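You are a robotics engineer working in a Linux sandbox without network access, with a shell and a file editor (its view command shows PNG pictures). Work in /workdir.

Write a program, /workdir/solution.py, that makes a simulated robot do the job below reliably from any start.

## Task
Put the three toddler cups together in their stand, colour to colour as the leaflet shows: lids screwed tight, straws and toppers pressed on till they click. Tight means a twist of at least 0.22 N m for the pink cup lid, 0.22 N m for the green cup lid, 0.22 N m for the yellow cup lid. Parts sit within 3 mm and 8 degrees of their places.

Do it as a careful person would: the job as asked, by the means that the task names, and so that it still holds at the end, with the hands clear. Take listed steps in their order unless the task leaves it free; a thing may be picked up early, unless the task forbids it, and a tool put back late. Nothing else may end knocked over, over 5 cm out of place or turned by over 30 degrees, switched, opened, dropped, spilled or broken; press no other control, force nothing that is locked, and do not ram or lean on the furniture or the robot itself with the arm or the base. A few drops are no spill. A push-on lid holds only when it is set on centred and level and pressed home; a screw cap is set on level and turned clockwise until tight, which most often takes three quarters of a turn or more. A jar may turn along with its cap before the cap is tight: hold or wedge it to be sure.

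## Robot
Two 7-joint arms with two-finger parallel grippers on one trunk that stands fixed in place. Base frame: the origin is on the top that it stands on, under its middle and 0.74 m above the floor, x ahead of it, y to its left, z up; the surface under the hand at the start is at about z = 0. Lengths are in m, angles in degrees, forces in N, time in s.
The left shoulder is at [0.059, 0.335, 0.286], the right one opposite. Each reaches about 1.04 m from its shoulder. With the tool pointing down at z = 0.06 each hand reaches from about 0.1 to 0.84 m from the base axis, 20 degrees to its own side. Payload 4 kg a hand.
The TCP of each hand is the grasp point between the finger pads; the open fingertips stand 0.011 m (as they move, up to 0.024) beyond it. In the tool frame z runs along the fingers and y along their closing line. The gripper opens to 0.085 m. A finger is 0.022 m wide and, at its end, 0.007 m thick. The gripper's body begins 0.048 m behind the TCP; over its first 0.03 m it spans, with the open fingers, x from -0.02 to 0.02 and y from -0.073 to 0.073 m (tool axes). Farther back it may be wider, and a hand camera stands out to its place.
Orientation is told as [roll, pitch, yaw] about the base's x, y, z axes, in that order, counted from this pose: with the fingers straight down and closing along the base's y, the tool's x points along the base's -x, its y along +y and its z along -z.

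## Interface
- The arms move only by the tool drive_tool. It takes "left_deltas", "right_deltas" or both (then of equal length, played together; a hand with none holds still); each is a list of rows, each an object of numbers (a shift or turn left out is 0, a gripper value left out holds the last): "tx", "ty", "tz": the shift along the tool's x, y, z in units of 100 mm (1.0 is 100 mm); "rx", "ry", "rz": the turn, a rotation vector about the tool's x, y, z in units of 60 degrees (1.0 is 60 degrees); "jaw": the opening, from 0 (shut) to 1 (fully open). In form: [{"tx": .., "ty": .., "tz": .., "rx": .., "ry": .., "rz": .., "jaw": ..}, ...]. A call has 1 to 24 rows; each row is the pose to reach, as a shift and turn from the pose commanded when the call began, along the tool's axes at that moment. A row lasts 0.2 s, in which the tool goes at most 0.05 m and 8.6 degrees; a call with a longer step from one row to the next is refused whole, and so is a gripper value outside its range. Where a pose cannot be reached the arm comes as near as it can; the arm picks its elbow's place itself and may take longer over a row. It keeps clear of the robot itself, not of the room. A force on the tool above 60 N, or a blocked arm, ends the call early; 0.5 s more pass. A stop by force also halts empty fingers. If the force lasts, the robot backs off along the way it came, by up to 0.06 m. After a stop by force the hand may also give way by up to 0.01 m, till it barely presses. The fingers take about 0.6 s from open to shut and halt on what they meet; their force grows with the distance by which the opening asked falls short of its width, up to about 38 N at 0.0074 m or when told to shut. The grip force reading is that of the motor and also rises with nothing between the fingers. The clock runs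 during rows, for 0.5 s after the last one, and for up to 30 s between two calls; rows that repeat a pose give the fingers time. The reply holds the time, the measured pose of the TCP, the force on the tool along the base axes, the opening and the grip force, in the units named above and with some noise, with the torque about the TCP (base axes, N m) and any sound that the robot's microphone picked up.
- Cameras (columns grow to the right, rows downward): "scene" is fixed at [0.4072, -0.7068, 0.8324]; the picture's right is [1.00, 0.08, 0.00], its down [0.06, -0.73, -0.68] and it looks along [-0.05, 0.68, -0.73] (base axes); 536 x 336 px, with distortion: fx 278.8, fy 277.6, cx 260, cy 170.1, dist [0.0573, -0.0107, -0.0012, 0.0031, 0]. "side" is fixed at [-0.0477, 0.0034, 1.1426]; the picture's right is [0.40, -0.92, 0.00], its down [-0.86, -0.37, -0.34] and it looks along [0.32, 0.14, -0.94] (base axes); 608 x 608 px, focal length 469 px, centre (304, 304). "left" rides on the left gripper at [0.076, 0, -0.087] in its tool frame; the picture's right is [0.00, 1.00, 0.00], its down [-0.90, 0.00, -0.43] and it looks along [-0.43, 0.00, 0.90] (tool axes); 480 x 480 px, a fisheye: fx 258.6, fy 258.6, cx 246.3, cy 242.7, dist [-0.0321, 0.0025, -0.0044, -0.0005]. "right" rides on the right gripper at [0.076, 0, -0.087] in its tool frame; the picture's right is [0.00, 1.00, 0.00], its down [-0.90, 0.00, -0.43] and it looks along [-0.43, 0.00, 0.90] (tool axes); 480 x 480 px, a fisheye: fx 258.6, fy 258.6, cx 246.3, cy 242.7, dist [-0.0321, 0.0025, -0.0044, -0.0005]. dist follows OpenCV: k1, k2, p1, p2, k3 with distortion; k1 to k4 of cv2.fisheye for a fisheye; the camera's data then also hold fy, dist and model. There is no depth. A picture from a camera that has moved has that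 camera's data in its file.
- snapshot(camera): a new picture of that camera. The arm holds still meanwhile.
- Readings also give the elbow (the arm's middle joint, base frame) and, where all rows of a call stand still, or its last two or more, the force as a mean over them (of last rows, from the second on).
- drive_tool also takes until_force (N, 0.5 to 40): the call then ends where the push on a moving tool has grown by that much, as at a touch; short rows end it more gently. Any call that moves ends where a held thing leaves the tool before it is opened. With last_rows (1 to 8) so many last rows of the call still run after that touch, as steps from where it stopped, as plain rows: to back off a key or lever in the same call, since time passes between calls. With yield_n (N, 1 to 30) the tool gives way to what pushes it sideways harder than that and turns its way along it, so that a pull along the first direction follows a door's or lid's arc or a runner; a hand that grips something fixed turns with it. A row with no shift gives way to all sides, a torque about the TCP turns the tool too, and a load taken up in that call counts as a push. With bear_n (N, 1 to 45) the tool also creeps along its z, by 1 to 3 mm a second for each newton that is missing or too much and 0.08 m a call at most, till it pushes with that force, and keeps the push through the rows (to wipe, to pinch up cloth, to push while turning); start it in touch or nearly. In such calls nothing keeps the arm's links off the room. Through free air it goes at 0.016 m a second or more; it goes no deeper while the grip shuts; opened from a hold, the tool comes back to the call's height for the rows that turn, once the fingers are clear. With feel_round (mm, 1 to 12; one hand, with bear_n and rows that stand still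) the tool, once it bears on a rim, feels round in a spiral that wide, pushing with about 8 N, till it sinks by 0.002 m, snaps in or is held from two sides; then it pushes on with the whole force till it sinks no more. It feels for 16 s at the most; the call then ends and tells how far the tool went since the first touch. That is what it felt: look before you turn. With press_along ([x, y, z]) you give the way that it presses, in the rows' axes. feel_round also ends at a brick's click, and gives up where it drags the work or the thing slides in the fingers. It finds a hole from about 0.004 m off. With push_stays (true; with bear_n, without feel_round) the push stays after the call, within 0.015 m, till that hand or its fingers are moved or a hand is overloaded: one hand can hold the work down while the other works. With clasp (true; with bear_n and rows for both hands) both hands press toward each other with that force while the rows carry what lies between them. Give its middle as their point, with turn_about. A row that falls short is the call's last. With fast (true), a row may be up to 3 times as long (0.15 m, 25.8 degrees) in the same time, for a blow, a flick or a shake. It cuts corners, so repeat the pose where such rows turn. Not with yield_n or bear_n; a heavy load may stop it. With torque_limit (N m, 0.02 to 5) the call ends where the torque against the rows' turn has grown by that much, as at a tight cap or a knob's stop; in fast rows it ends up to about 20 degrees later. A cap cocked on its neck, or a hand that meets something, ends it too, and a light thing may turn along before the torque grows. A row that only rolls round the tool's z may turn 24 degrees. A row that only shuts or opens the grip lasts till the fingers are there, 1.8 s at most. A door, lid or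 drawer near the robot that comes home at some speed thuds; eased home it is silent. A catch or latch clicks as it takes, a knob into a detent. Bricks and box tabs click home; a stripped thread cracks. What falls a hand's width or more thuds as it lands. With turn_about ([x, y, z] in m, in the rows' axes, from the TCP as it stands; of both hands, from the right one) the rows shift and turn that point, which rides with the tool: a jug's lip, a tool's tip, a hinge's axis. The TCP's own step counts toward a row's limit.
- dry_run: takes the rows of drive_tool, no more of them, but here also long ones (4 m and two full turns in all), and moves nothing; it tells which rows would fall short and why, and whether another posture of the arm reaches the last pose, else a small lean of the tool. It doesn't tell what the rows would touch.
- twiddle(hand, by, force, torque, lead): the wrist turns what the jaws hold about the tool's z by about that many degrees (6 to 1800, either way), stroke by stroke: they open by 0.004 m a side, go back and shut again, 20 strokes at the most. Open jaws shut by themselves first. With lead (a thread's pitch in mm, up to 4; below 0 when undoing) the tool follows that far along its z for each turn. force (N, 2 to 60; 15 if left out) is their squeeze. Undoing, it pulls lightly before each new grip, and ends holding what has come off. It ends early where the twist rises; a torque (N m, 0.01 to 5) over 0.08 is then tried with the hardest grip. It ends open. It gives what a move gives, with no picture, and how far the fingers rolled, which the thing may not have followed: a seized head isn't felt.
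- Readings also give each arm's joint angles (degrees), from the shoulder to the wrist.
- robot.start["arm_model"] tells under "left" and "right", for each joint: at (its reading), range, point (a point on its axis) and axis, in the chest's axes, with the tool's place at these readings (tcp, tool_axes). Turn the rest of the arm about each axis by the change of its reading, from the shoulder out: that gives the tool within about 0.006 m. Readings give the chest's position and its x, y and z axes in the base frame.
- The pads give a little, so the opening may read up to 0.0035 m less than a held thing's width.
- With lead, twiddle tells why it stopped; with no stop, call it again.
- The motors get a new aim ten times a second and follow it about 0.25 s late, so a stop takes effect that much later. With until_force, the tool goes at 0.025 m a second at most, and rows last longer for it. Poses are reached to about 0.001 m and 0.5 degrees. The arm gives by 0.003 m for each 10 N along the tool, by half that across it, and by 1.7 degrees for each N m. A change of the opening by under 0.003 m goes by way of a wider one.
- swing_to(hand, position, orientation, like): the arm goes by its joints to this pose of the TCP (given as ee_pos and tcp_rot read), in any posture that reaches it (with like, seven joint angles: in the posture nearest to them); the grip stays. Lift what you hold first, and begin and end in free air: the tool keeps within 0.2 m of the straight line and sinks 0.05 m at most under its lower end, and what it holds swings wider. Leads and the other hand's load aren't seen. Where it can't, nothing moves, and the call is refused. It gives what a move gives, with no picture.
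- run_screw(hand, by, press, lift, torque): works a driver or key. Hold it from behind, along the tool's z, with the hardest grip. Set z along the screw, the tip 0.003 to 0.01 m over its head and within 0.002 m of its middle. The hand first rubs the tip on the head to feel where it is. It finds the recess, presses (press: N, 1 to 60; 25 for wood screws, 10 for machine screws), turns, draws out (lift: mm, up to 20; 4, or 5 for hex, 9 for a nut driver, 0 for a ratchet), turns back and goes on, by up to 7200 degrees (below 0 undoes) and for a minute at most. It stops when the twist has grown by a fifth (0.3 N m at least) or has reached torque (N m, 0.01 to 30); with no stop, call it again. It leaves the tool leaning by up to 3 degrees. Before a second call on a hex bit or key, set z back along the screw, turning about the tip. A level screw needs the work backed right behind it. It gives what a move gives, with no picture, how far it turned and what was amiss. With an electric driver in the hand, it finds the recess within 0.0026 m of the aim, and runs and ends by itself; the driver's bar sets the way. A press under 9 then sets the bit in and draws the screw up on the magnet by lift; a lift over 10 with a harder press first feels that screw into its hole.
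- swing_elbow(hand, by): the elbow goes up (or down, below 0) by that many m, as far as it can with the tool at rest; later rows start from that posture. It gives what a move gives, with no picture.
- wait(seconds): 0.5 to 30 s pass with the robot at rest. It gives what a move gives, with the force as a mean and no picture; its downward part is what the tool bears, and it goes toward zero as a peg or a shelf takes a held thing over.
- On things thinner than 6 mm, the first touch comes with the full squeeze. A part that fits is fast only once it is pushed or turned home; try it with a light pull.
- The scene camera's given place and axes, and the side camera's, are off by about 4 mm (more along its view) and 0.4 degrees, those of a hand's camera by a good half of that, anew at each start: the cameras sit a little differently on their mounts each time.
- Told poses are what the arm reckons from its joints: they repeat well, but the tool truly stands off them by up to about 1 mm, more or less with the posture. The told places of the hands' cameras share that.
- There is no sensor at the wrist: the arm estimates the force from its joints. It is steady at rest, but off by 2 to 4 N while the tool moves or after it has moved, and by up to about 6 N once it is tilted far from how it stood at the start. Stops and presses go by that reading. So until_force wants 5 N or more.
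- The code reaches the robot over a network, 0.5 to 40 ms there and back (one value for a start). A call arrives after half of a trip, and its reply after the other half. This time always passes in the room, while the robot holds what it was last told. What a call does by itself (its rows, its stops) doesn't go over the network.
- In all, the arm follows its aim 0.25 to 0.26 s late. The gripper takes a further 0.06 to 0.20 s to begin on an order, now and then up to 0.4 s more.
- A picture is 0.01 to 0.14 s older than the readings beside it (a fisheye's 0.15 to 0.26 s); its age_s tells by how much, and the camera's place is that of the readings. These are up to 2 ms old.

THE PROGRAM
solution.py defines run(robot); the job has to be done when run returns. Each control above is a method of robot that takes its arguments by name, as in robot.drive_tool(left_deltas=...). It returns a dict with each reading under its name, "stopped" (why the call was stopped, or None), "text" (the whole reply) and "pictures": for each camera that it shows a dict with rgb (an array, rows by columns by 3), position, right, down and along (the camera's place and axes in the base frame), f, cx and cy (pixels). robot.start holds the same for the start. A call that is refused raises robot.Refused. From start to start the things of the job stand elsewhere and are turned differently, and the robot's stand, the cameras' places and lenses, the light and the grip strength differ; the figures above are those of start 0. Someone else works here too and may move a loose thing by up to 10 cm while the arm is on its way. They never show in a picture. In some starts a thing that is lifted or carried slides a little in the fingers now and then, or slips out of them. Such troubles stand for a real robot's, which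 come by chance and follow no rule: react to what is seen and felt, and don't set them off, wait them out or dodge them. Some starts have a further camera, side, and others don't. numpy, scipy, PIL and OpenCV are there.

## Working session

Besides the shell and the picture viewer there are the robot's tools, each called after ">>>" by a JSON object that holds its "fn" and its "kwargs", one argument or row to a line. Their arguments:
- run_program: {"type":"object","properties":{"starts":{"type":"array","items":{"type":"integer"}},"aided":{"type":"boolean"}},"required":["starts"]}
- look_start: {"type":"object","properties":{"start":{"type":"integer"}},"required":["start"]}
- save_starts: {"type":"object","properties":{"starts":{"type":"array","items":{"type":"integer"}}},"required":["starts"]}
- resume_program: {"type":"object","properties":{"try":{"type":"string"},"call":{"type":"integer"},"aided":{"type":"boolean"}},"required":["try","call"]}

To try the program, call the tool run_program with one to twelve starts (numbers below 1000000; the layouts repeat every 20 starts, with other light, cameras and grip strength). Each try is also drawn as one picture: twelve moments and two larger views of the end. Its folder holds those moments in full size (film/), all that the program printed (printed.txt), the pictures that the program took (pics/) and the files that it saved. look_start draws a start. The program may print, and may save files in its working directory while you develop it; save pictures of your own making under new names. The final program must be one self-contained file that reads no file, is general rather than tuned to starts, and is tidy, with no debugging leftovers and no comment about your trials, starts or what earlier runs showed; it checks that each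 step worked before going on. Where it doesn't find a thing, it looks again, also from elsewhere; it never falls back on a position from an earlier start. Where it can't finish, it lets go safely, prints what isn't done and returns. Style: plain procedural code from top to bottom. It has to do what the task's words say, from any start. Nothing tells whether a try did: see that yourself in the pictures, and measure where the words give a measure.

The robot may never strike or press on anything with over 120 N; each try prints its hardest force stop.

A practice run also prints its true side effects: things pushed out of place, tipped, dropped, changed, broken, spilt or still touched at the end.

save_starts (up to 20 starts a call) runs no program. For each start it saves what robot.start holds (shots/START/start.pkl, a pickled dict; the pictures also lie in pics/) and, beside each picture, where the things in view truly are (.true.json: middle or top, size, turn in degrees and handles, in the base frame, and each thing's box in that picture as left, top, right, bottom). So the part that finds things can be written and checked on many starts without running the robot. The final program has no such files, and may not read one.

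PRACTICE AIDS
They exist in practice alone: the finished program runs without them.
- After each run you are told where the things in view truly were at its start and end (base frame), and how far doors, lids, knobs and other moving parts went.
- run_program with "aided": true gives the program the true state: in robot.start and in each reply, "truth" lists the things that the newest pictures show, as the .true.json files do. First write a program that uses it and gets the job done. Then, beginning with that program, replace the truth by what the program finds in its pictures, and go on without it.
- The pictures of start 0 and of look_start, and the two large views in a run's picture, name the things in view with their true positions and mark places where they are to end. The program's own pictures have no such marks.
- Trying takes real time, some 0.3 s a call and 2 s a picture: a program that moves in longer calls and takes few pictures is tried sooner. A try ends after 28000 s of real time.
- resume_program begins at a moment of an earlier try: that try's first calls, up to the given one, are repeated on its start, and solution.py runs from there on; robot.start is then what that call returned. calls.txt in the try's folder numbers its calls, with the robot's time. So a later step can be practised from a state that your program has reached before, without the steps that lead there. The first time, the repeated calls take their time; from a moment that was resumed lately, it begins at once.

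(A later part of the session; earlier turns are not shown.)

View /workdir/v/a.png

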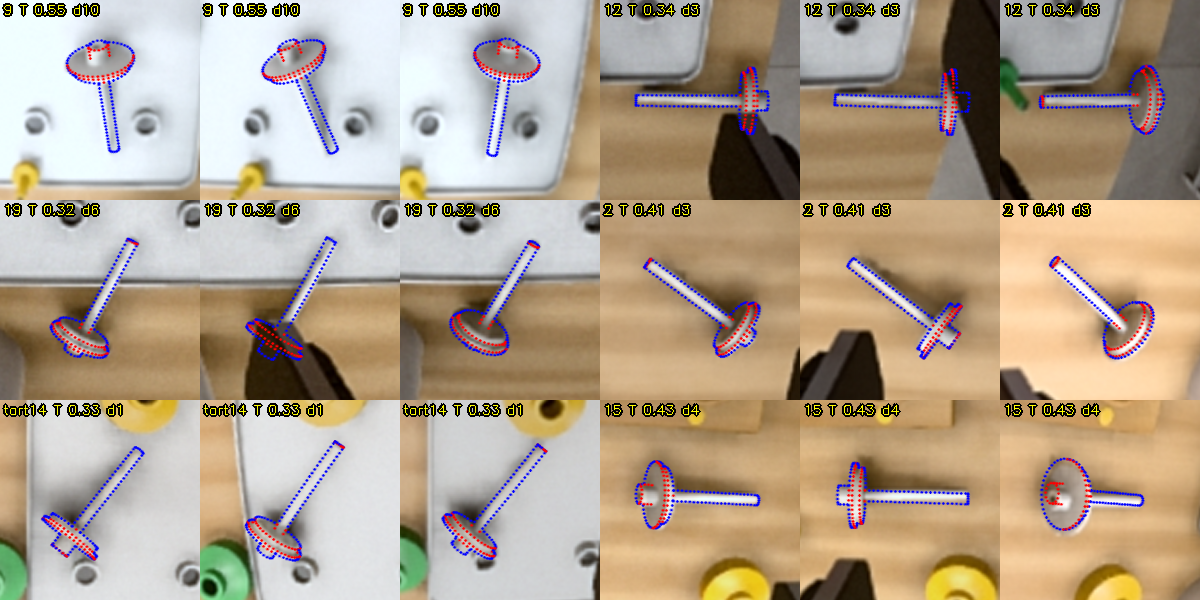

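```bash
cd /workdir; wc -l src/*.py; cat src/a_head.py src/b_pictures.py
```

```text
  143 src/a_head.py
  133 src/b_pictures.py
   87 src/c_stand.py
   33 src/d_room.py
  194 src/e_fit.py
  227 src/f_arm.py
  175 src/g_find.py
  189 src/h_move.py
  152 src/i_plan.py
  295 src/j_sight.py
  422 src/k_job.py
 2050 total
"""Puts three toddler cups together in their stand, colour to colour.

The hand cameras survey the table; every part is then measured from close by, carried along a
checked path, measured again in the fingers, set in place under force control and looked at.
Lengths are in m, forces in N, angles in degrees unless a name says otherwise.
"""
import cv2
import numpy as np
from scipy import ndimage
from scipy.optimize import least_squares
from scipy.sparse.csgraph import dijkstra
from scipy.spatial.transform import Rotation

HANDS = ("left", "right")
COLOURS = ("pink", "green", "yellow")
STEPS = ("boot", "cup", "seal", "lid", "straw", "topper")
UP = np.array([0.0, 0.0, 1.0])

# Each part is round: its profile runs (height, radius) from the middle of its foot, round the
# outside and into its mouth.
PROFILES = {
    "boot": [(0, 0), (0, .0289), (.0336, .0289), (.0336, .0265), (.004, .0265)],
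    "cup": [(0, 0), (0, .026), (.0785, .026), (.080, .0243), (.094, .0243), (.094, .0215), (.078, .0215)],
    "seal": [(0, 0), (0, .004), (.080, .004), (.080, .021), (.085, .021), (.085, .0242),
             (.0875, .0242), (.0875, .007), (.0985, .007), (.0985, 0)],
    "lid": [(0, 0), (0, .0289), (.0183, .0289), (.028, .0122), (.036, .0122), (.036, .0077), (.028, .0077)],
    "straw": [(0, 0), (0, .0072), (.0095, .0072), (.0095, .0115), (.017, .0115), (.018, .004),
              (.0517, .004), (.0517, .0025), (.045, .0025)],
    "topper": [(0, 0), (0, .0115), (.015, .0115), (.017, .0107), (.021, .0131), (.026, .014),
               (.031, .0131), (.036, .0098), (.039, .0052), (.040, 0)],
}

# The room that each part takes up, as cylinders (from height, to height, radius).
BULK = {
    "boot": [(0, .034, .029)],
    "cup": [(0, .095, .026)],
    "seal": [(0, .080, .004), (.080, .0875, .0242), (.0875, .0985, .007)],
    "lid": [(0, .022, .029), (.022, .027, .022), (.027, .037, .012)],
    "straw": [(0, .009, .0072), (.009, .018, .0115), (.018, .052, .004)],
    "topper": [(0, .057, .014)],
}

# How each part can come to rest: the angles of its axis from upright.
RESTS = {"boot": (0, 90, 180), "cup": (0, 90, 180), "seal": (76,), "lid": (0, 90, 148, 180),
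         "straw": (0, 102), "topper": (0, 88)}

# Where the pads may hold a part: from height, to height, the width there, and a cost.
HOLDS = {
    "boot": [(.015, .034, .058, 0)],
    "cup": [(.056, .095, .052, 0)],
    "seal": [(.0887, .0985, .014, 0), (.05, .078, .008, 20)],
    "lid": [(.004, .020, .058, 0), (.029, .037, .024, 60)],
    "straw": [(.0195, .052, .008, 0)],
    "topper": [(.017, .036, .028, 0)],
}
CUP_WAIST = [(.04, .077, .052, 0)]

# Heights in the stand of a part's foot: when seated, when it first can catch, when it hangs clear.
SEATED = {"boot": .014, "cup": .018, "seal": .029, "lid": .101, "straw": .129, "topper": .167}
ENTRY = {"boot": .026, "cup": .048, "seal": .033, "lid": .1165, "straw": .138, "topper": .181}
HOVER = {"boot": .042, "cup": .064, "seal": .129, "lid": .144, "straw": .154, "topper": .197}
LID_SET_ON = .107
HOME_WITHIN = {"boot": .005, "cup": .006, "seal": .0025, "lid": .004}
# The height of the opening that takes each part, and the height on the part from which it then shows.
MOUTH = {"boot": .026, "cup": .048, "seal": .113, "lid": .12, "straw": .138, "topper": .15}
SHOWS_FROM = {"boot": .013, "cup": .05, "seal": .084, "lid": .004, "straw": .018, "topper": .001}
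CLICKING = ("straw", "topper")

STAND_OFF, LIFT = .05, .05     # how far the hand stands back from a part, and lifts it
PEEP = .05                     # the least opening at which the camera sees well between the fingers
LID_OPENING, RUN_DOWN, TIGHTENING_STROKE = .07, 620, 20
TIGHT, TIGHT_ENOUGH = .5, .33  # N m: the twist aimed at, and the least if the cup slips in the fingers
LEAST_MATCH = .36
TRIES = 6
SURVEY = {"left": [(.25, .52), (.39, .52), (.39, .3), (.39, .09), (.25, .09), (.27, .3)],
          "right": [(.27, -.42), (.39, -.42), (.39, -.26), (.39, -.08), (.25, -.08), (.27, -.26)]}

# The stand: three rings in a row, and a coloured dot beside each.
PITCH, DOT_TO_RING, DOT_RADIUS, PLATE_TOP, RING_TOP = .1, .046, .006, .014, .026

# The furniture on the table.
TRAY_HALF, TRAY_FLOOR, TRAY_RIM = np.array([.168, .138]), .004, .008
LEAFLET_FACE, LEAFLET_HALF, LEAFLET_TOP = np.array([-.866, 0, .5]), .22, .272

world = {}
rng = np.random.default_rng(1)


# ---------------------------------------------------------------- geometry

def unit(v):
    v = np.asarray(v, float)
    return v / (np.linalg.norm(v, axis=-1, keepdims=True) + 1e-12)


def norm(v):
    return np.linalg.norm(v, axis=-1)


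def heading(degrees):
    a = np.radians(degrees)
    return np.stack([np.cos(a), np.sin(a), np.zeros_like(a)], -1)


def bearing(v):
    return np.degrees(np.arctan2(v[..., 1], v[..., 0]))


def turn(axis, degrees):
    return Rotation.from_rotvec(np.radians(degrees)[..., None] * axis).as_matrix()


def angle_between(a, b):
    return np.degrees(np.arccos(np.clip(np.sum(a * b, -1), -1, 1)))


def across(axis):
    """Two unit vectors square to an axis and to each other."""
    first = unit(np.cross(axis, UP if abs(axis[2]) < .9 else [1, 0, 0]))
    return first, np.cross(axis, first)


def circle(axis, count):
    """Unit vectors evenly round an axis."""
    angles = np.linspace(0, 2 * np.pi, count, endpoint=False)
    return np.c_[np.cos(angles), np.sin(angles)] @ across(axis)


def level_grid(xs, ys, z):
    return np.stack(np.broadcast_arrays(xs[:, None], ys[None, :], z), -1)


def at_height(point, z):
    return np.array([point[0], point[1], z])


def in_base(frame, point):
    """A point given in a frame on the table (x, y, heading), in the base frame."""
    return at_height(frame, 0) + np.asarray(point) @ turn(UP, frame[2]).T


def in_frame(frame, point):
    return (point - at_height(frame, 0)) @ turn(UP, frame[2])
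# ---------------------------------------------------------------- pictures

def ramp(value, low, high):
    return np.clip((value - low) / (high - low), 0, 1)


def white_balance(rgb):
    """Gains that make the pale surfaces of a picture neutral."""
    px = rgb[::3, ::3].reshape(-1, 3).astype(np.float32)
    top, low = px.max(1), px.min(1)
    pale = px[(low > 120) & (top < 250) & (top - low < .2 * top)]
    if len(pale) < 200:
        return np.ones(3, np.float32)
    return np.median(pale[:, 1:2] / pale, 0)


def camera_axes(picture):
    u, _, v = np.linalg.svd(np.array([picture["right"], picture["down"], picture["along"]]))
    return u @ v


def tool_pose(hand, readings=None):
    readings = readings or world["readings"]
    turned = Rotation.from_euler("xyz", readings[hand + "_tcp_rot"], degrees=True).as_matrix()
    return np.array(readings[hand + "_ee_pos"]), turned @ FINGERS_DOWN


def packed(image, kind=np.uint8):
    """An image of values about 0 to 1, stored as whole numbers to save memory."""
    return np.round(255. * image).astype(kind)


def clear_of_hand(view, soft):
    """The pixels that show neither the hand itself nor the rim of the lens."""
    dark = (soft.max(-1) < 62) & (np.ptp(soft, axis=-1) < 28)
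    labels, _ = ndimage.label(cv2.morphologyEx(dark.astype(np.uint8), cv2.MORPH_OPEN, np.ones((3, 3))))
    rim = np.unique(np.r_[labels[0], labels[-1], labels[:, 0], labels[:, -1]])
    hidden = cv2.morphologyEx(np.isin(labels, rim[rim > 0]).astype(np.uint8), cv2.MORPH_CLOSE, np.ones((9, 9)))
    tcp, axes = tool_pose(view["hand"], view["readings"])
    opening = view["readings"][view["hand"] + "_width"]
    for side in (1, -1):
        pad = np.array([(x, side * (opening / 2 + y), fingertip(opening) - z)
                        for x in (-PAD_HALF, PAD_HALF) for y in (0, .007) for z in (0, .02, .04)])
        cv2.fillConvexPoly(hidden, cv2.convexHull(np.round(project(view, tcp + pad @ axes.T)).astype(np.int32)), 1)
    hidden[norm(np.indices(hidden.shape).transpose(1, 2, 0) - view["centre"][::-1]) > view["focal"][0]] = 1
    hidden[[0, -1]] = hidden[:, [0, -1]] = 1
    return packed(1 - cv2.dilate(hidden, np.ones((5, 5))))


def make_view(hand, picture, readings):
    """A hand-camera picture with its pose, colour masks and edge directions."""
    axes, rgb = camera_axes(picture), picture["rgb"] * world["gains"][hand]
    view = {"hand": hand, "picture": picture, "readings": readings, "rgb": packed(rgb / 255, np.int16),
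            "told": (readings[hand + "_ee_pos"] + world["lever"][hand] @ axes, axes), "dist": picture["dist"],
            "focal": np.array([picture["f"], picture["fy"]]), "centre": np.array([picture["cx"], picture["cy"]])}
    remount(view, world["mount"][hand])
    soft = cv2.GaussianBlur(rgb, (0, 0), .7)
    view["clear"] = clear_of_hand(view, soft)

    r, g, b = np.moveaxis(soft, -1, 0) / (soft.max(-1) + 25)
    view["pale"] = packed(ramp(np.ptp([r, g, b], axis=0), .3, .15) * ramp(soft.max(-1), 70, 100))
    glare = ramp(picture["rgb"][..., 0].astype(np.float32), 235, 252) * ramp(g - b, .42, .32)
    r = np.where(glare > 0, np.maximum(r, g + glare * (g - b)), r)
    pink = ramp(np.minimum(r - g, r - g - 1.6 * (g - b)), .06, .14)
    yellow = ramp(g - b - 1.75 * (r - g), -.01, .08) * ramp(r - g, -.03, 0) * ramp(g - b, .14, .22)
    green = ramp(np.minimum(g - r, 1.5 * (g - b)), .04, .12)
    wood = ramp(r - g, .04, .08) * ramp(g - b, .07, .12) * (1 - yellow) * (1 - pink)
    view.update(pink=packed(pink), green=packed(green), yellow=packed(yellow), wood=packed(wood))

    log = np.log(soft + 30)
    gx, gy = cv2.Sobel(log, -1, 1, 0) / 8, cv2.Sobel(log, -1, 0, 1) / 8
    strength = (gx * gx + gy * gy).sum(-1) + .016 ** 2
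    edges = np.dstack([(gx * gx - gy * gy).sum(-1), 2 * (gx * gy).sum(-1)])
    edges *= ((view["clear"] > 0) / strength)[..., None]
    view["edges"] = packed(edges, np.int16)
    view["soft edges"] = packed(1.3 * cv2.GaussianBlur(edges, (0, 0), 1.3), np.int16)
    return view


def remount(view, error):
    """Corrects the told camera pose by its mounting error (shift, turn; camera axes)."""
    position, axes = view["told"]
    view["eye"] = position + error[:3] @ axes
    view["axes"] = Rotation.from_rotvec(error[3:]).as_matrix() @ axes


def project(view, points):
    c = ((points - view["eye"]) @ view["axes"].T).astype(np.float32)
    radius = np.hypot(c[..., 0], c[..., 1]) + 1e-9
    theta = np.arctan2(radius, c[..., 2])
    t2, k = theta * theta, view["dist"]
    scale = theta * (1 + t2 * (k[0] + t2 * (k[1] + t2 * (k[2] + t2 * k[3])))) / radius
    scale = np.where(theta > 1.2, 1e5, scale)
    return c[..., :2] * scale[..., None] * view["focal"] + view["centre"]


def sample(image, pixels):
    flat = pixels.reshape(-1, 2).astype(np.float32)
    padded = np.resize(flat, (-(-len(flat) // 512), 512, 2))
    values = cv2.remap(image, padded, None, cv2.INTER_LINEAR) / np.float32(1 if image.dtype.kind == "f" else 255)
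    return values.reshape(-1, *image.shape[2:])[:len(flat)].reshape(pixels.shape[:-1] + image.shape[2:])


def behind_leaflet(eye, points):
    if "leaflet" not in world:
        return np.zeros(points.shape[:-1], bool)
    foot = at_height(world["leaflet"], 0)
    near, far = (eye - foot) @ LEAFLET_FACE, (points - foot) @ LEAFLET_FACE
    crossing = eye - foot + (near / (near - far + 1e-9))[..., None] * (points - eye)
    return (near * far < 0) & (np.abs(crossing[..., 1]) < LEAFLET_HALF) & (crossing[..., 2] < LEAFLET_TOP)


def merged(views, image_of, grid):
    """What the views show at the points of a grid, as a mean that favours cameras straight above."""
    total, weight = np.zeros(grid.shape[:2], np.float32), np.full(grid.shape[:2], 1e-4, np.float32)
    for view in views:
        image = image_of(view)
        for rows in np.array_split(np.arange(len(grid)), 8):
            points = grid[rows]
            pixels = project(view, points)
            w = sample(view["clear"], pixels) * unit(view["eye"] - points)[..., 2] ** 6
            w *= ~behind_leaflet(view["eye"], points)
            total[rows] += w * sample(image, pixels)
            weight[rows] += w
    return total / weight


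def peaks(score, size, count):
    """Indices of the highest local maxima."""
    found = np.argwhere(score == ndimage.maximum_filter(score, size))
    return found[np.argsort(-score[tuple(found.T)])[:count]]
```

```bash
cd /workdir; cat src/c_stand.py src/d_room.py
```

```text
# ---------------------------------------------------------------- the stand

def dot_places(stand):
    """The three dots of a stand (x and y of the middle ring, heading from pink to yellow)."""
    along = heading(stand[2])
    middle = at_height(stand, PLATE_TOP) - DOT_TO_RING * np.cross(UP, along)
    return middle + np.outer([-PITCH, 0, PITCH], along)


def ring_place(colour, z):
    stand = world["stand"]
    return at_height(stand, z) + (COLOURS.index(colour) - 1) * PITCH * heading(stand[2])


def find_stand(views):
    """The stand's pose from its row of dots, or None."""
    cell = .002
    grid = level_grid(np.arange(0, .62, cell), np.arange(-.45, .5, cell), PLATE_TOP)
    spots = []
    for colour in COLOURS:
        seen = merged(views, lambda view: view[colour], grid)
        spot = cv2.blur(seen, (3, 3)) - 2 * cv2.blur(seen, (11, 11)) + .5 * cv2.blur(seen, (5, 5))
        spots.append(spot)
    wide = [ndimage.maximum_filter(spot, 5) for spot in spots]
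    angles = np.arange(0, 360.)
    best, stand = .15, None
    for i, j in peaks(spots[1], 7, 12):
        steps = heading(angles)[:, 1::-1] * PITCH / cell
        ends = np.array([sample(wide[0], [j, i] - steps), sample(wide[2], [j, i] + steps)])
        score = np.minimum(ends.min(0), spots[1][i, j]) + .2 * ends.sum(0)
        if score.max() > best:
            best, angle = score.max(), angles[score.argmax()]
            stand = np.r_[(grid[i, j] + DOT_TO_RING * heading(angle + 90))[:2], angle]
    return stand


def find_dot(view, colour, place):
    """The pixel of a dot that lies near this place, or None if it isn't seen whole."""
    steps = np.arange(-.009, .0091, .0005)
    patch = level_grid(steps, steps, 0)
    radius = norm(patch)
    if unit(view["eye"] - place)[2] < .6:
        return None
    start = place
    for _ in range(4):
        weight = sample(view[colour], project(view, place + patch)) * (radius < .009)
        if weight.sum() < 60:
            return None
        place = place + np.tensordot(weight, patch, 2) / weight.sum()
    inner, outer = radius < .6 * DOT_RADIUS, (radius > 1.3 * DOT_RADIUS) & (radius < .009)
    for _ in range(3):
        pixels = project(view, place + patch)
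        rgb = 255 * sample(view["rgb"], pixels)
        ground = np.median(rgb[outer], 0)
        tint = np.median(rgb[inner], 0) - ground
        tint_only = tint - ground * (tint @ ground) / (ground @ ground)
        weight = ramp((rgb - ground) @ tint_only / (tint @ tint_only + 1e-6), .2, .8) * (radius < .009)
        place = place + np.tensordot(weight, patch, 2) / (weight.sum() + 1e-6)
    area = weight.sum() * .0005 ** 2 / (np.pi * DOT_RADIUS ** 2)
    whole = .8 < area < 1.25 and weight[outer].mean() < .15 and sample(view["clear"], pixels).min() > .5
    return project(view, place) if whole and norm(place - start) < .012 else None


def sight_dots(views, stand):
    sights = [(view, k, find_dot(view, COLOURS[k], place))
              for view in views for k, place in enumerate(dot_places(stand))]
    return [sight for sight in sights if sight[2] is not None]


def calibrate(hand, views):
    """Finds a hand camera's mounting error from the dots, seen from several sides."""
    sights = sight_dots(views, world["stand"])
    spread = np.array([.002] * 3 + [.003] * 3)

    def misfit(x):
        for view in views:
            remount(view, x[:6] * spread)
        places = dot_places(world["stand"] + x[6:] * [.001, .001, 1])
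        return np.concatenate([(project(view, places[k]) - pixel) / .3 for view, k, pixel in sights]
                              + [.5 * x[:6]])

    fit = least_squares(misfit, np.full(9, .1), diff_step=.05, loss="soft_l1")
    misfit(fit.x)
    world["mount"][hand] = fit.x[:6] * spread
    world["stand"] = world["stand"] + fit.x[6:] * [.001, .001, 1]


# ---------------------------------------------------------------- the room
# A tray is known by the x and y of its middle and by its heading.

def match_table(wood, middle, angle, boxes, reach):
    """Where near a point a turned pattern of boxes (x from, to, y from, to, weight) fits the wood best."""
    cell = .002
    steps = np.arange(-np.abs(boxes)[:, :4].max() - reach - .01, np.abs(boxes)[:, :4].max() + reach + .01, cell)
    grid = in_base(np.r_[middle, angle], level_grid(steps, steps, 0))
    sums = cv2.integral(2 * sample(wood, (grid[..., 1::-1] + 1) / cell).astype(np.float64) - 1)
    i = np.flatnonzero(np.abs(steps) <= reach)
    score = 0
    for *box, weight in boxes:
        a, b, c, d = (i + k for k in np.round(np.array(box) / cell).astype(int))
        score = score + weight * (sums[np.ix_(b, d)] - sums[np.ix_(a, d)] - sums[np.ix_(b, c)] + sums[np.ix_(a, c)])
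    a, b = np.unravel_index(score.argmax(), score.shape)
    return score.max(), np.r_[grid[i[a], i[b], :2] - cell / 2, angle]


def find_room(views):
    """The table's far right corner, the rack, the tray and the leaflet's foot."""
    steps = np.arange(-1, 1, .002, np.float32)
    wood = merged(views, lambda view: view["wood"], level_grid(steps, steps, .002))
    edges = [(-.5, 0, 0, .05, 1), (-.5, 0, -.05, 0, -1), (-.1, 0, 0, .3, 1), (0, .04, 0, .3, -1),
             (-.44, -.14, .08, .31, -.2), (-.44, -.14, .81, 1.04, -.2)]
    corner = match_table(wood, (.62, -.52), 0, edges, .25)[1][:2]
    x, y = TRAY_HALF
    rim = [(-x, x, -y, y, -2), (-x - .015, x + .015, -y - .015, y + .015, 1)]
    trays = [max((match_table(wood, corner + offset, angle, rim, .08) for angle in range(-16, 17)),
                 key=lambda fit: fit[0])[1] for offset in ([-.29, .195], [-.29, .926])]
    front = [(-.02, 0, -.2, .2, 1), (0, .012, -.2, .2, -1)]
    foot = corner + [-.2, .56]
    foot[0] = match_table(wood, foot, 0, front, .04)[1][0]
    world.update(corner=corner, trays=trays, leaflet=foot)
```

```bash
cd /workdir; cat src/e_fit.py src/f_arm.py
```

```text
# ---------------------------------------------------------------- fitting a part to pictures
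# A pose is a pair: the middle of the part's foot, and its axis from foot to top.

def length_of(kind):
    return max(z for z, _ in PROFILES[kind])


def middle_of(kind, pose):
    return pose[0] + pose[1] * length_of(kind) / 2


def radius_at(kind, heights):
    """The outer radius of a part at these heights along its axis; negative beyond its ends."""
    z, r = np.array(PROFILES[kind], float).T
    top = np.argmax(z) + 1
    return np.interp(heights, z[1:top] + np.arange(top - 1) * 1e-7, r[1:top], left=-1, right=-1)


def outline(kind, pose, view, above=-1.):
    """A part's visible edges: points, outward normals in the picture, and which bound its shape."""
    foot, axis = pose
    z, r = np.array(PROFILES[kind], float).T
    normals = unit(np.c_[np.diff(z), -np.diff(r)])
    height = (view["eye"] - foot) @ axis
    offset = view["eye"] - foot - height * axis + 1e-6 * across(axis)[0]
    frame = np.array([unit(offset), np.cross(axis, unit(offset)), axis])
    spacing = max(.0025, r.max() / 7)
    rows = []
    for k, (nr, nz) in enumerate(normals):
        reach = (nr * r[k] - nz * (height - z[k])) / norm(offset)
        if nr > abs(reach):
            c = reach / nr
            count = int(np.ceil(np.hypot(z[k + 1] - z[k], r[k + 1] - r[k]) / spacing))
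            for s in np.sqrt(1 - c * c) * np.array([1, -1]):
                for t in (np.arange(count) + .5) / count:
                    rt, zt = r[k] + t * (r[k + 1] - r[k]), z[k] + t * (z[k + 1] - z[k])
                    rows.append([rt * c, rt * s, zt, -nz * c, -nz * s, nr, nr * c, nr * s, nz, 1])
        br, bz = normals[k - 1]
        if k and br * nz - bz * nr > 0:
            count = max(14, int(2 * np.pi * r[k] / spacing))
            for a in np.arange(count) * 2 * np.pi / count:
                c, s = np.cos(a), np.sin(a)
                faces = [n[0] * (norm(offset) * c - r[k]) + n[1] * (height - z[k]) > 0
                         for n in normals[k - 1:k + 1]]
                if faces[0] != faces[1] or (faces[0] and br * nr + bz * nz < .8):
                    rows.append([r[k] * c, r[k] * s, z[k], -s, c, 0,
                                 (br + nr) * c, (br + nr) * s, bz + nz, faces[0] != faces[1]])
    rows = np.array(rows)
    rays = unit([norm(offset), 0, height] - rows[:, :3])
    steps = np.arange(.002, .1, .002)
    blocked = []
    for way in (1, -1):
        line = rows[:, None, :3] + way * steps[:, None] * rays[:, None]
        blocked.append((norm(line[..., :2]) < radius_at(kind, line[..., 2]) - .0005).any(1))
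    shown = ~blocked[0] & (rows[:, 2] >= above)
    points = foot + rows[shown, :3] @ frame
    here, along, out = (project(view, points + .001 * d @ frame)
                        for d in (np.zeros(3), rows[shown, 3:6], rows[shown, 6:9]))
    normal = unit(along - here)[:, ::-1] * [1, -1]
    normal *= np.where(np.sum(normal * (out - here), 1) < 0, -1, 1)[:, None]
    return points, normal, (rows[shown, 9] > 0) & ~blocked[1][shown]


def shifted(points, pivot, twists):
    """Points moved by each twist (a shift, and a turn in radians about the pivot)."""
    turns = Rotation.from_rotvec(twists[:, 3:]).as_matrix()
    return (points - pivot) @ turns.transpose(0, 2, 1) + (pivot + twists[:, :3])[:, None]


def shifted_pose(pose, pivot, twist):
    foot, tip = shifted(np.array([pose[0], pose[0] + pose[1]]), pivot, twist[None])[0]
    return foot, unit(tip - foot)


def freedoms(shifts, turns=()):
    """The ways a pose may be off, each as a twist of its likely size."""
    return np.array([[*s, 0, 0, 0] for s in shifts] + [[0, 0, 0, *np.radians(t)] for t in turns], float)


def edge_match(view, pixels, normal, image="edges"):
    """How clearly the picture has an edge across the normal at each pixel (-1 to 1)."""
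    double = np.c_[normal[:, 0] ** 2 - normal[:, 1] ** 2, 2 * normal[:, 0] * normal[:, 1]]
    return (sample(view[image], pixels) * double).sum(-1)


def match(kind, colour, pose, views, twists, pivot, width=1.5, above=-1.):
    """How well the pictures show the part at each twist of this pose (about 0 to 1)."""
    total, weight = np.zeros(len(twists)), 0
    for view in views:
        points, normal, bounds = outline(kind, pose, view, above)
        seen = sample(view["clear"], project(view, points)) > .5 if len(points) else []
        if np.sum(seen) < 8:
            continue
        pixels = project(view, shifted(points[seen], pivot, twists))
        normal, bounds = normal[seen], bounds[seen]
        edges = edge_match(view, pixels, normal, "edges" if width < 2 else "soft edges")
        score = edges.mean(1)
        if kind == "seal":   # both its tube and its head have to be there, and to be pale
            tube = (points[seen] - pose[0]) @ pose[1] < .079
            if 20 < tube.sum() < len(tube) - 8:
                halves = np.array([edges[:, tube].mean(1), edges[:, ~tube].mean(1)])
                score = (halves.mean(0) + halves.min(0)) / 2
            for half, low, high in ((tube, .3, .8), (~tube, .2, .62)) if colour else ():
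                if half.sum() > 8:
                    inside = pixels[:, half] - width * normal[half]
                    score = score * ramp(sample(view[colour], inside).mean(1), low, high)
        elif colour and bounds.any():
            step = normal[bounds] * width
            inside, outside = (sample(view[colour], pixels[:, bounds] + way * step) for way in (-1, 1))
            score = .4 * score + .6 * (inside - outside).mean(1)
        total, weight = total + seen.mean() * score, weight + seen.mean()
    return total / max(weight, .5)


def evidence(kind, pose, rival, view):
    """By how much each edge point speaks for a pose, of those that a rival pose puts elsewhere."""
    points, normal, _ = outline(kind, pose, view)
    middle = middle_of(kind, pose)
    twists = np.outer([0, 1], np.r_[middle_of(kind, rival) - middle, np.cross(pose[1], rival[1])])
    pixels = project(view, shifted(points, middle, twists))
    apart = (np.abs(((pixels[1] - pixels[0]) * normal).sum(-1)) > 2.5) & (sample(view["clear"], pixels) > .5).all(0)
    return np.subtract(*edge_match(view, pixels, normal))[apart]


def search(kind, colour, pose, views, ways, rounds=5, tries=200, above=-1.):
    """The best matching pose near a guess, by ever closer random tries; and its match."""
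    pivot = middle_of(kind, pose)
    mean, spread, score = np.zeros(len(ways)), np.eye(len(ways)), 0
    for k in range(rounds):
        steps = rng.multivariate_normal(np.zeros(len(ways)), spread, tries)
        steps[0] = 0
        twist = mean @ ways
        scores = match(kind, colour, shifted_pose(pose, pivot, twist), views, steps @ ways,
                       pivot + twist[:3], 3 if k < rounds - 3 else 1.5, above)
        ranks = np.argsort(.004 * ((mean + steps) ** 2).sum(1) - scores)
        elite = steps[ranks[:tries // 12]] - steps[ranks[0]]
        mean, score = mean + steps[ranks[0]], scores[ranks[0]]
        spread = .7 * elite.T @ elite / len(elite) + .1 * spread
    return shifted_pose(pose, pivot, mean @ ways), score


def nearest_edges(view, pixels, normal, reach):
    """How far along each normal the picture's edge lies, and how clear it is (0 to 1)."""
    offsets = np.arange(-reach - 1, reach + 1.01, .5)
    line = pixels[:, None] + offsets[:, None] * normal[:, None]
    rgb = 255 * sample(view["rgb"], line)
    slope = ndimage.gaussian_filter1d(norm(rgb[:, 2:] - rgb[:, :-2]), 1, axis=1)
    crest = (slope[:, 1:-1] >= slope[:, :-2]) & (slope[:, 1:-1] > slope[:, 2:])
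    k = (slope[:, 1:-1] * crest * np.exp(-(offsets[2:-2] / reach) ** 2)).argmax(1)
    rows = np.arange(len(k))
    before, top, after = (slope[rows, k + i] for i in range(3))
    offset = offsets[2 + k] + .25 * np.clip((after - before) / (2 * top - before - after + 1e-6), -2, 2)
    return offset, crest[rows, k] * ramp(top, 2, 12) * (sample(view["clear"], pixels) > .9)


def polish(kind, pose, views, ways, prior=None, above=-1.):
    """The pose fitted to the pictures' edges, and the share of its outline that lies on them."""
    start = prior or pose
    pivot = middle_of(kind, start)
    twist = np.r_[middle_of(kind, pose) - pivot, np.cross(start[1], pose[1])]
    x, share = np.r_[np.linalg.lstsq(ways.T, twist, rcond=None)[0], 0], 0
    for reach in (2.5, 2, 1.5, 1.5):
        twist = x[:-1] @ ways
        pose = shifted_pose(start, pivot, twist)
        slopes, offsets, weights = [], [], []
        for view in views:
            points, normal, bounds = outline(kind, pose, view, above)
            if len(points) < 8:
                continue
            pixels = project(view, points)
            moved = project(view, shifted(points, pivot + twist[:3], ways * .1))
            offset, weight = nearest_edges(view, pixels, normal, reach)
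            seen = sample(view["clear"], pixels) > .9
            slopes.append(np.c_[10 * ((moved - pixels) * normal).sum(-1).T, .5 * bounds][seen])
            offsets.append((offset - .5 * x[-1] * bounds)[seen])
            weights.append(weight[seen])
        if sum(map(len, weights)) < 12:
            return pose, 0
        slope, offset, weight = (np.concatenate(a) for a in (slopes, offsets, weights))
        step = np.zeros(len(x))
        for _ in range(6):
            miss = offset - slope @ step
            w = weight / (1 + (miss / (.3 * reach)) ** 2) ** 2
            step = np.linalg.solve(slope.T * w @ slope + np.eye(len(x)), slope.T * w @ offset - x)
        x, share = x + step, np.mean(weight * (np.abs(miss) < .8))
    return shifted_pose(start, pivot, x[:-1] @ ways), share


def close_fit(kind, colour, pose, views, ways, above=-1.):
    """The exact pose near a good guess, and its match."""
    found, score = search(kind, colour, pose, views, ways, above=above)
    if kind == "boot":   # its colour spills onto the wood around it
        found = search(kind, None, found, views, ways, above=above)[0]
    return polish(kind, found, views, ways, pose, above)[0], score
# ---------------------------------------------------------------- the arms

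SIDE = {"left": 1, "right": -1}
UPPER_ARM, FOREARM, HAND_LENGTH = .4208, .3143, .3095
JOINT_LOW = np.array([-125, -126, -175, 2, -175, -117, -175])   # the first keeps the wrist before the trunk
JOINT_HIGH = np.array([125, 126, 175, 145, 175, 117, 175])
CAMERA = np.array([.076, 0, -.087])
FULL_OPENING, PAD_HALF = .085, .011
FINGERS_DOWN = np.diag([-1.0, 1.0, -1.0])


def other(hand):
    return HANDS[1 - HANDS.index(hand)]


def shoulder(hand):
    return np.array([.06, .33 * SIDE[hand], .2858])


def joint_signs(hand):
    s = SIDE[hand]
    return np.array([-s, 1, s, 1, s, 1, s])


def spin(axis, radians):
    """Rotation matrices about the base's y (1) or z (2) axis."""
    i, j = (axis + 1) % 3, (axis + 2) % 3
    m = np.zeros(np.shape(radians) + (3, 3))
    m[..., axis, axis] = 1
    m[..., i, i] = m[..., j, j] = np.cos(radians)
    m[..., j, i], m[..., i, j] = np.sin(radians), -np.sin(radians)
    return m


def forward(hand, joints):
    """Elbow, wrist, TCP and tool axes at these joint angles."""
    a = np.moveaxis(np.radians(joints) * joint_signs(hand), -1, 0)
    upper = spin(2, a[0]) @ spin(1, a[1])
    fore = upper @ spin(2, a[2]) @ spin(1, a[3])
    axes = fore @ spin(2, a[4]) @ spin(1, a[5]) @ spin(2, a[6] + np.pi)
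    elbow = shoulder(hand) + UPPER_ARM * upper[..., 2]
    wrist = elbow + FOREARM * fore[..., 2]
    return elbow, wrist, wrist + HAND_LENGTH * axes[..., 2], axes


def postures(hand, tcp, axes, elbows=(0, -30, 30, -60, 60)):
    """Joint angles for a pose, with several elbows and both wrists; NaN where there are none."""
    reach = (tcp - HAND_LENGTH * axes[..., 2] - shoulder(hand))[..., None, :]
    twist = np.radians(elbows)
    with np.errstate(invalid="ignore"):
        bend = np.arccos((norm(reach) ** 2 - UPPER_ARM ** 2 - FOREARM ** 2) / (2 * UPPER_ARM * FOREARM))
        out, up = FOREARM * np.sin(bend), UPPER_ARM + FOREARM * np.cos(bend)
        flat = norm(reach[..., :2])
        aside = np.arcsin(out * np.sin(twist) / flat)
        pan = np.arctan2(reach[..., 1], reach[..., 0]) - aside
        lean = np.arctan2(flat * np.cos(aside), reach[..., 2]) - np.arctan2(out * np.cos(twist), up)
        fore = spin(2, pan) @ spin(1, lean) @ spin(2, twist) @ spin(1, bend)
        m = np.swapaxes(fore, -1, -2) @ (axes * [-1, -1, 1])[..., None, :, :]
        joints = np.stack(np.broadcast_arrays(
            pan, lean, twist, bend, np.arctan2(m[..., 1, 2], m[..., 0, 2]),
            np.arccos(np.clip(m[..., 2, 2], -1, 1)), np.arctan2(m[..., 2, 1], -m[..., 2, 0])), -1)
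        flipped = joints * [1, 1, 1, 1, 1, -1, 1] + np.pi * np.array([0, 0, 0, 0, 1, 0, 1])
        joints = np.degrees(np.concatenate([joints, flipped], -2)) * joint_signs(hand)
        return (joints + 180) % 360 - 180


def strain(joints):
    """A cost that grows near the joint limits and is infinite at them."""
    margin = np.minimum(joints - JOINT_LOW, JOINT_HIGH - joints) / [2, 1, 2, 1, 2, 1, 2]
    cost = (np.clip(22 - margin, 0, None) ** 2).sum(-1) / 6 + .25 * np.abs(joints[..., 2])
    return np.where(margin.min(-1) > 4, cost + .1 * np.abs(joints[..., 4]), np.inf)


def travel(a, b):
    difference = np.abs(a - b)
    return difference.max(-1) + .1 * difference.sum(-1)


def tool_axes(fingers, closing):
    return np.stack(np.broadcast_arrays(np.cross(closing, fingers), closing, fingers), -1)


def leaning(azimuth, tilt):
    """Tool axes with the camera toward this azimuth, and the hand leant that way by the tilt."""
    azimuth, tilt = np.broadcast_arrays(azimuth, np.radians(tilt))
    fingers = -np.sin(tilt)[..., None] * heading(azimuth) - np.cos(tilt)[..., None] * UP
    return tool_axes(fingers, heading(azimuth - 90))


def fingertip(opening):
    """How far the fingertips stand beyond the TCP."""
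    return np.sqrt(.0575 ** 2 - (opening / 2 - .0057) ** 2) - .033


def hand_spheres(opening):
    """The gripper, its camera and the wrist as spheres (x, y, z, radius) in tool axes."""
    y, z = opening / 2, fingertip(opening)
    finger = [(x, y + .0035, z - .003, .0037) for x in (-.008, -.0027, .0027, .008)]
    finger += [(x, y + .0065, z - back, .007) for x in (-.0047, .0047) for back in (.012, .021, .031)]
    finger += [(0, y + .012, z - .044, .014), (0, y + .017, z - .056, .016), (0, y / 2 + .033, -.075, .023),
               (0, .025, -.072, .023), (.06, .018, -.165, .033)]
    body = [(0, 0, -.07, .022), (0, 0, -.11, .045), (.079, 0, -.098, .026), (.05, 0, -.122, .024)]
    body += [(0, 0, -back, .052) for back in (.15, .19, .23, .27, .31)]
    return np.array(finger + [(x, -y, z, r) for x, y, z, r in finger] + body)


def load_spheres(kind, pose):
    """A held part as small spheres over its skin, in the axes of its pose."""
    points = [pose[0] + z * pose[1] + (r - .004) * circle(pose[1], 10 if r > .008 else 2)
              for low, high, r in BULK[kind] for z in np.linspace(low, high, int((high - low) / .025) + 2)]
    points = np.concatenate(points)
    return np.c_[points, np.full(len(points), .004)]


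def carried(spheres, tcp, axes):
    return spheres[:, :3] @ np.swapaxes(axes, -1, -2) + tcp[..., None, :]


def link_spheres(hand, joints):
    elbow, wrist = (p[..., None, :] for p in forward(hand, joints)[:2])
    share = np.linspace(0, 1, 6)[:, None]
    return np.concatenate([elbow + .5 * share * (shoulder(hand) - elbow), wrist + share * (elbow - wrist)], -2)


# ---------------------------------------------------------------- what stands in the way

def part_cylinders(kind, pose, margin=0.):
    return [rod(pose[0] + pose[1] * (low - margin), pose[0] + pose[1] * (high + margin), r + margin)
            for low, high, r in BULK[kind]]


def rod(start, end, radius):
    start, end = np.array(start), np.array(end)
    return [*(start + end) / 2, *unit(end - start), norm(end - start) / 2, radius]


def slab(xs, ys, zs, frame=np.zeros(3)):
    """A box given by its spans in a frame (x, y, heading): middle, half sizes and axes."""
    spans = np.array([xs, ys, zs])
    return in_base(frame, spans.mean(1)), np.ptp(spans, axis=1) / 2, turn(UP, frame[2])


def pegs():
    """The rack's pegs: top and radius."""
    return [(in_base(world["trays"][0], [ahead, aside, top]), radius) for aside in (-.089, 0, .089)
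            for ahead, top, radius in ((.105, .040, .008), (-.102, .015, .0115))]


def solids(cylinders):
    return np.reshape(cylinders, (-1, 8)), [], np.zeros((0, 4))


def obstacles(hand=None, without=None, partner=None):
    """Cylinders, boxes and spheres that one hand must avoid; partner is the other arm's posture."""
    cylinders = [rod((0, 0, 0), (0, 0, .1), .056), rod((-.003, 0, .1), (-.2, 0, .94), .03)]
    cylinders += [rod(at_height(shoulder(h), 0), at_height(shoulder(h), .36), .054) for h in HANDS]
    boxes = [slab((-9, 9), (-9, 9), (-9, 0)), slab((-.125, .072), (-.035, .035), (.06, .127))]
    if "corner" in world:
        x, y = world["corner"]
        boxes += [slab((x - .008, 9), (-9, 9), (-9, 9)), slab((-9, 9), (y + 1.29, 9), (-9, 9)),
                  slab((x - .16, 9), (-9, y - .08), (-9, 9)), slab((-9, x - .085), (y + 1.081, 9), (-9, .128))]
        x, y = TRAY_HALF
        for tray in world["trays"]:
            boxes += [slab((-x, x), (-y, y), (0, TRAY_FLOOR), tray)]
            boxes += [slab(xs, ys, (0, TRAY_RIM), tray) for way in (1, -1) for xs, ys in
                      (((way * x, way * (x - .007)), (-y, y)), ((-x, x), (way * y, way * (y - .007))))]
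        cylinders += [rod(at_height(top, 0), top, radius + .002) for top, radius in pegs()]
    if "stand" in world:
        cylinders += [rod(ring_place(colour, 0), ring_place(colour, RING_TOP), .035) for colour in COLOURS]
        boxes += [slab((-.15, .15), (-.056, .044), (0, PLATE_TOP), world["stand"])]
    for part in world["parts"]:
        if part["pose"] is not None and part is not without:
            cylinders += part_cylinders(part["kind"], part["pose"], .002 * (not part["seated"]))
    spheres = np.zeros((0, 4))
    if hand:
        joints = joints_of(other(hand)) if partner is None else partner
        own = hand_spheres(world["readings"][other(hand) + "_width"])
        links = link_spheres(other(hand), joints)
        spheres = np.r_[np.c_[carried(own, *forward(other(hand), joints)[2:]), own[:, 3] + .004][own[:, 3] > .005],
                        np.c_[links, np.full(len(links), .075)]]
    return np.array(cylinders), boxes, spheres


def distance(points, things):
    """The distance from each point to the nearest obstacle, exact up to about 0.1."""
    cylinders, boxes, spheres = things
    flat = np.nan_to_num(points.reshape(-1, 3))
    least = np.full(len(flat), .2)
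    for middle, half, axes in boxes:
        gap = np.abs((flat - middle) @ axes) - half
        least = np.minimum(least, np.where(gap.max(1) > 0, norm(np.maximum(gap, 0)), gap.max(1)))
    if "leaflet" in world:
        off = flat - at_height(world["leaflet"], 0)
        gap = np.c_[off @ LEAFLET_FACE - .008, np.abs(off[:, 1]) - LEAFLET_HALF, off[:, 2] - LEAFLET_TOP]
        least = np.minimum(least, np.where(gap.max(1) > 0, np.maximum(.8 * norm(np.maximum(gap, 0)), gap.max(1)),
                                           gap.max(1)))
    square = (flat ** 2).sum(1)[:, None]
    low, high = flat.min(0) - .1, flat.max(0) + .1
    for shapes in (cylinders, spheres):
        size = shapes[:, -2:].sum(1) if shapes is cylinders else shapes[:, 3]
        shapes = shapes[((shapes[:, :3] > low - size[:, None]) & (shapes[:, :3] < high + size[:, None])).all(1)]
        apart = square - 2 * flat @ shapes[:, :3].T + (shapes[:, :3] ** 2).sum(1)
        if shapes.shape[1] == 4:
            gaps = np.sqrt(np.abs(apart)) - shapes[:, 3]
        else:
            along = flat @ shapes[:, 3:6].T - (shapes[:, :3] * shapes[:, 3:6]).sum(1)
            radial, axial = np.sqrt(np.abs(apart - along ** 2)) - shapes[:, 7], np.abs(along) - shapes[:, 6]
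            gaps = np.maximum(np.maximum(radial, axial), np.sqrt(np.maximum(radial, 0) ** 2 + np.maximum(axial, 0) ** 2)
                              - (np.maximum(radial, axial) < 0))
        least = np.minimum(least, gaps.min(1, initial=1))
    return least.reshape(points.shape[:-1])


def hand_clearance(spheres, tcp, axes, things):
    return (distance(carried(spheres, tcp, axes), things) - spheres[:, 3]).min(-1)


def arm_clearance(hand, joints, things):
    return distance(link_spheres(hand, joints), things).min(-1) - .062


def in_sight(eye, point, things, short=.035):
    """Whether nothing stands between a camera and a point."""
    steps = np.arange(short, norm(eye - point) - .03, .008)
    return len(steps) == 0 or distance(point + steps[:, None] * unit(eye - point), things).min() > 0
```

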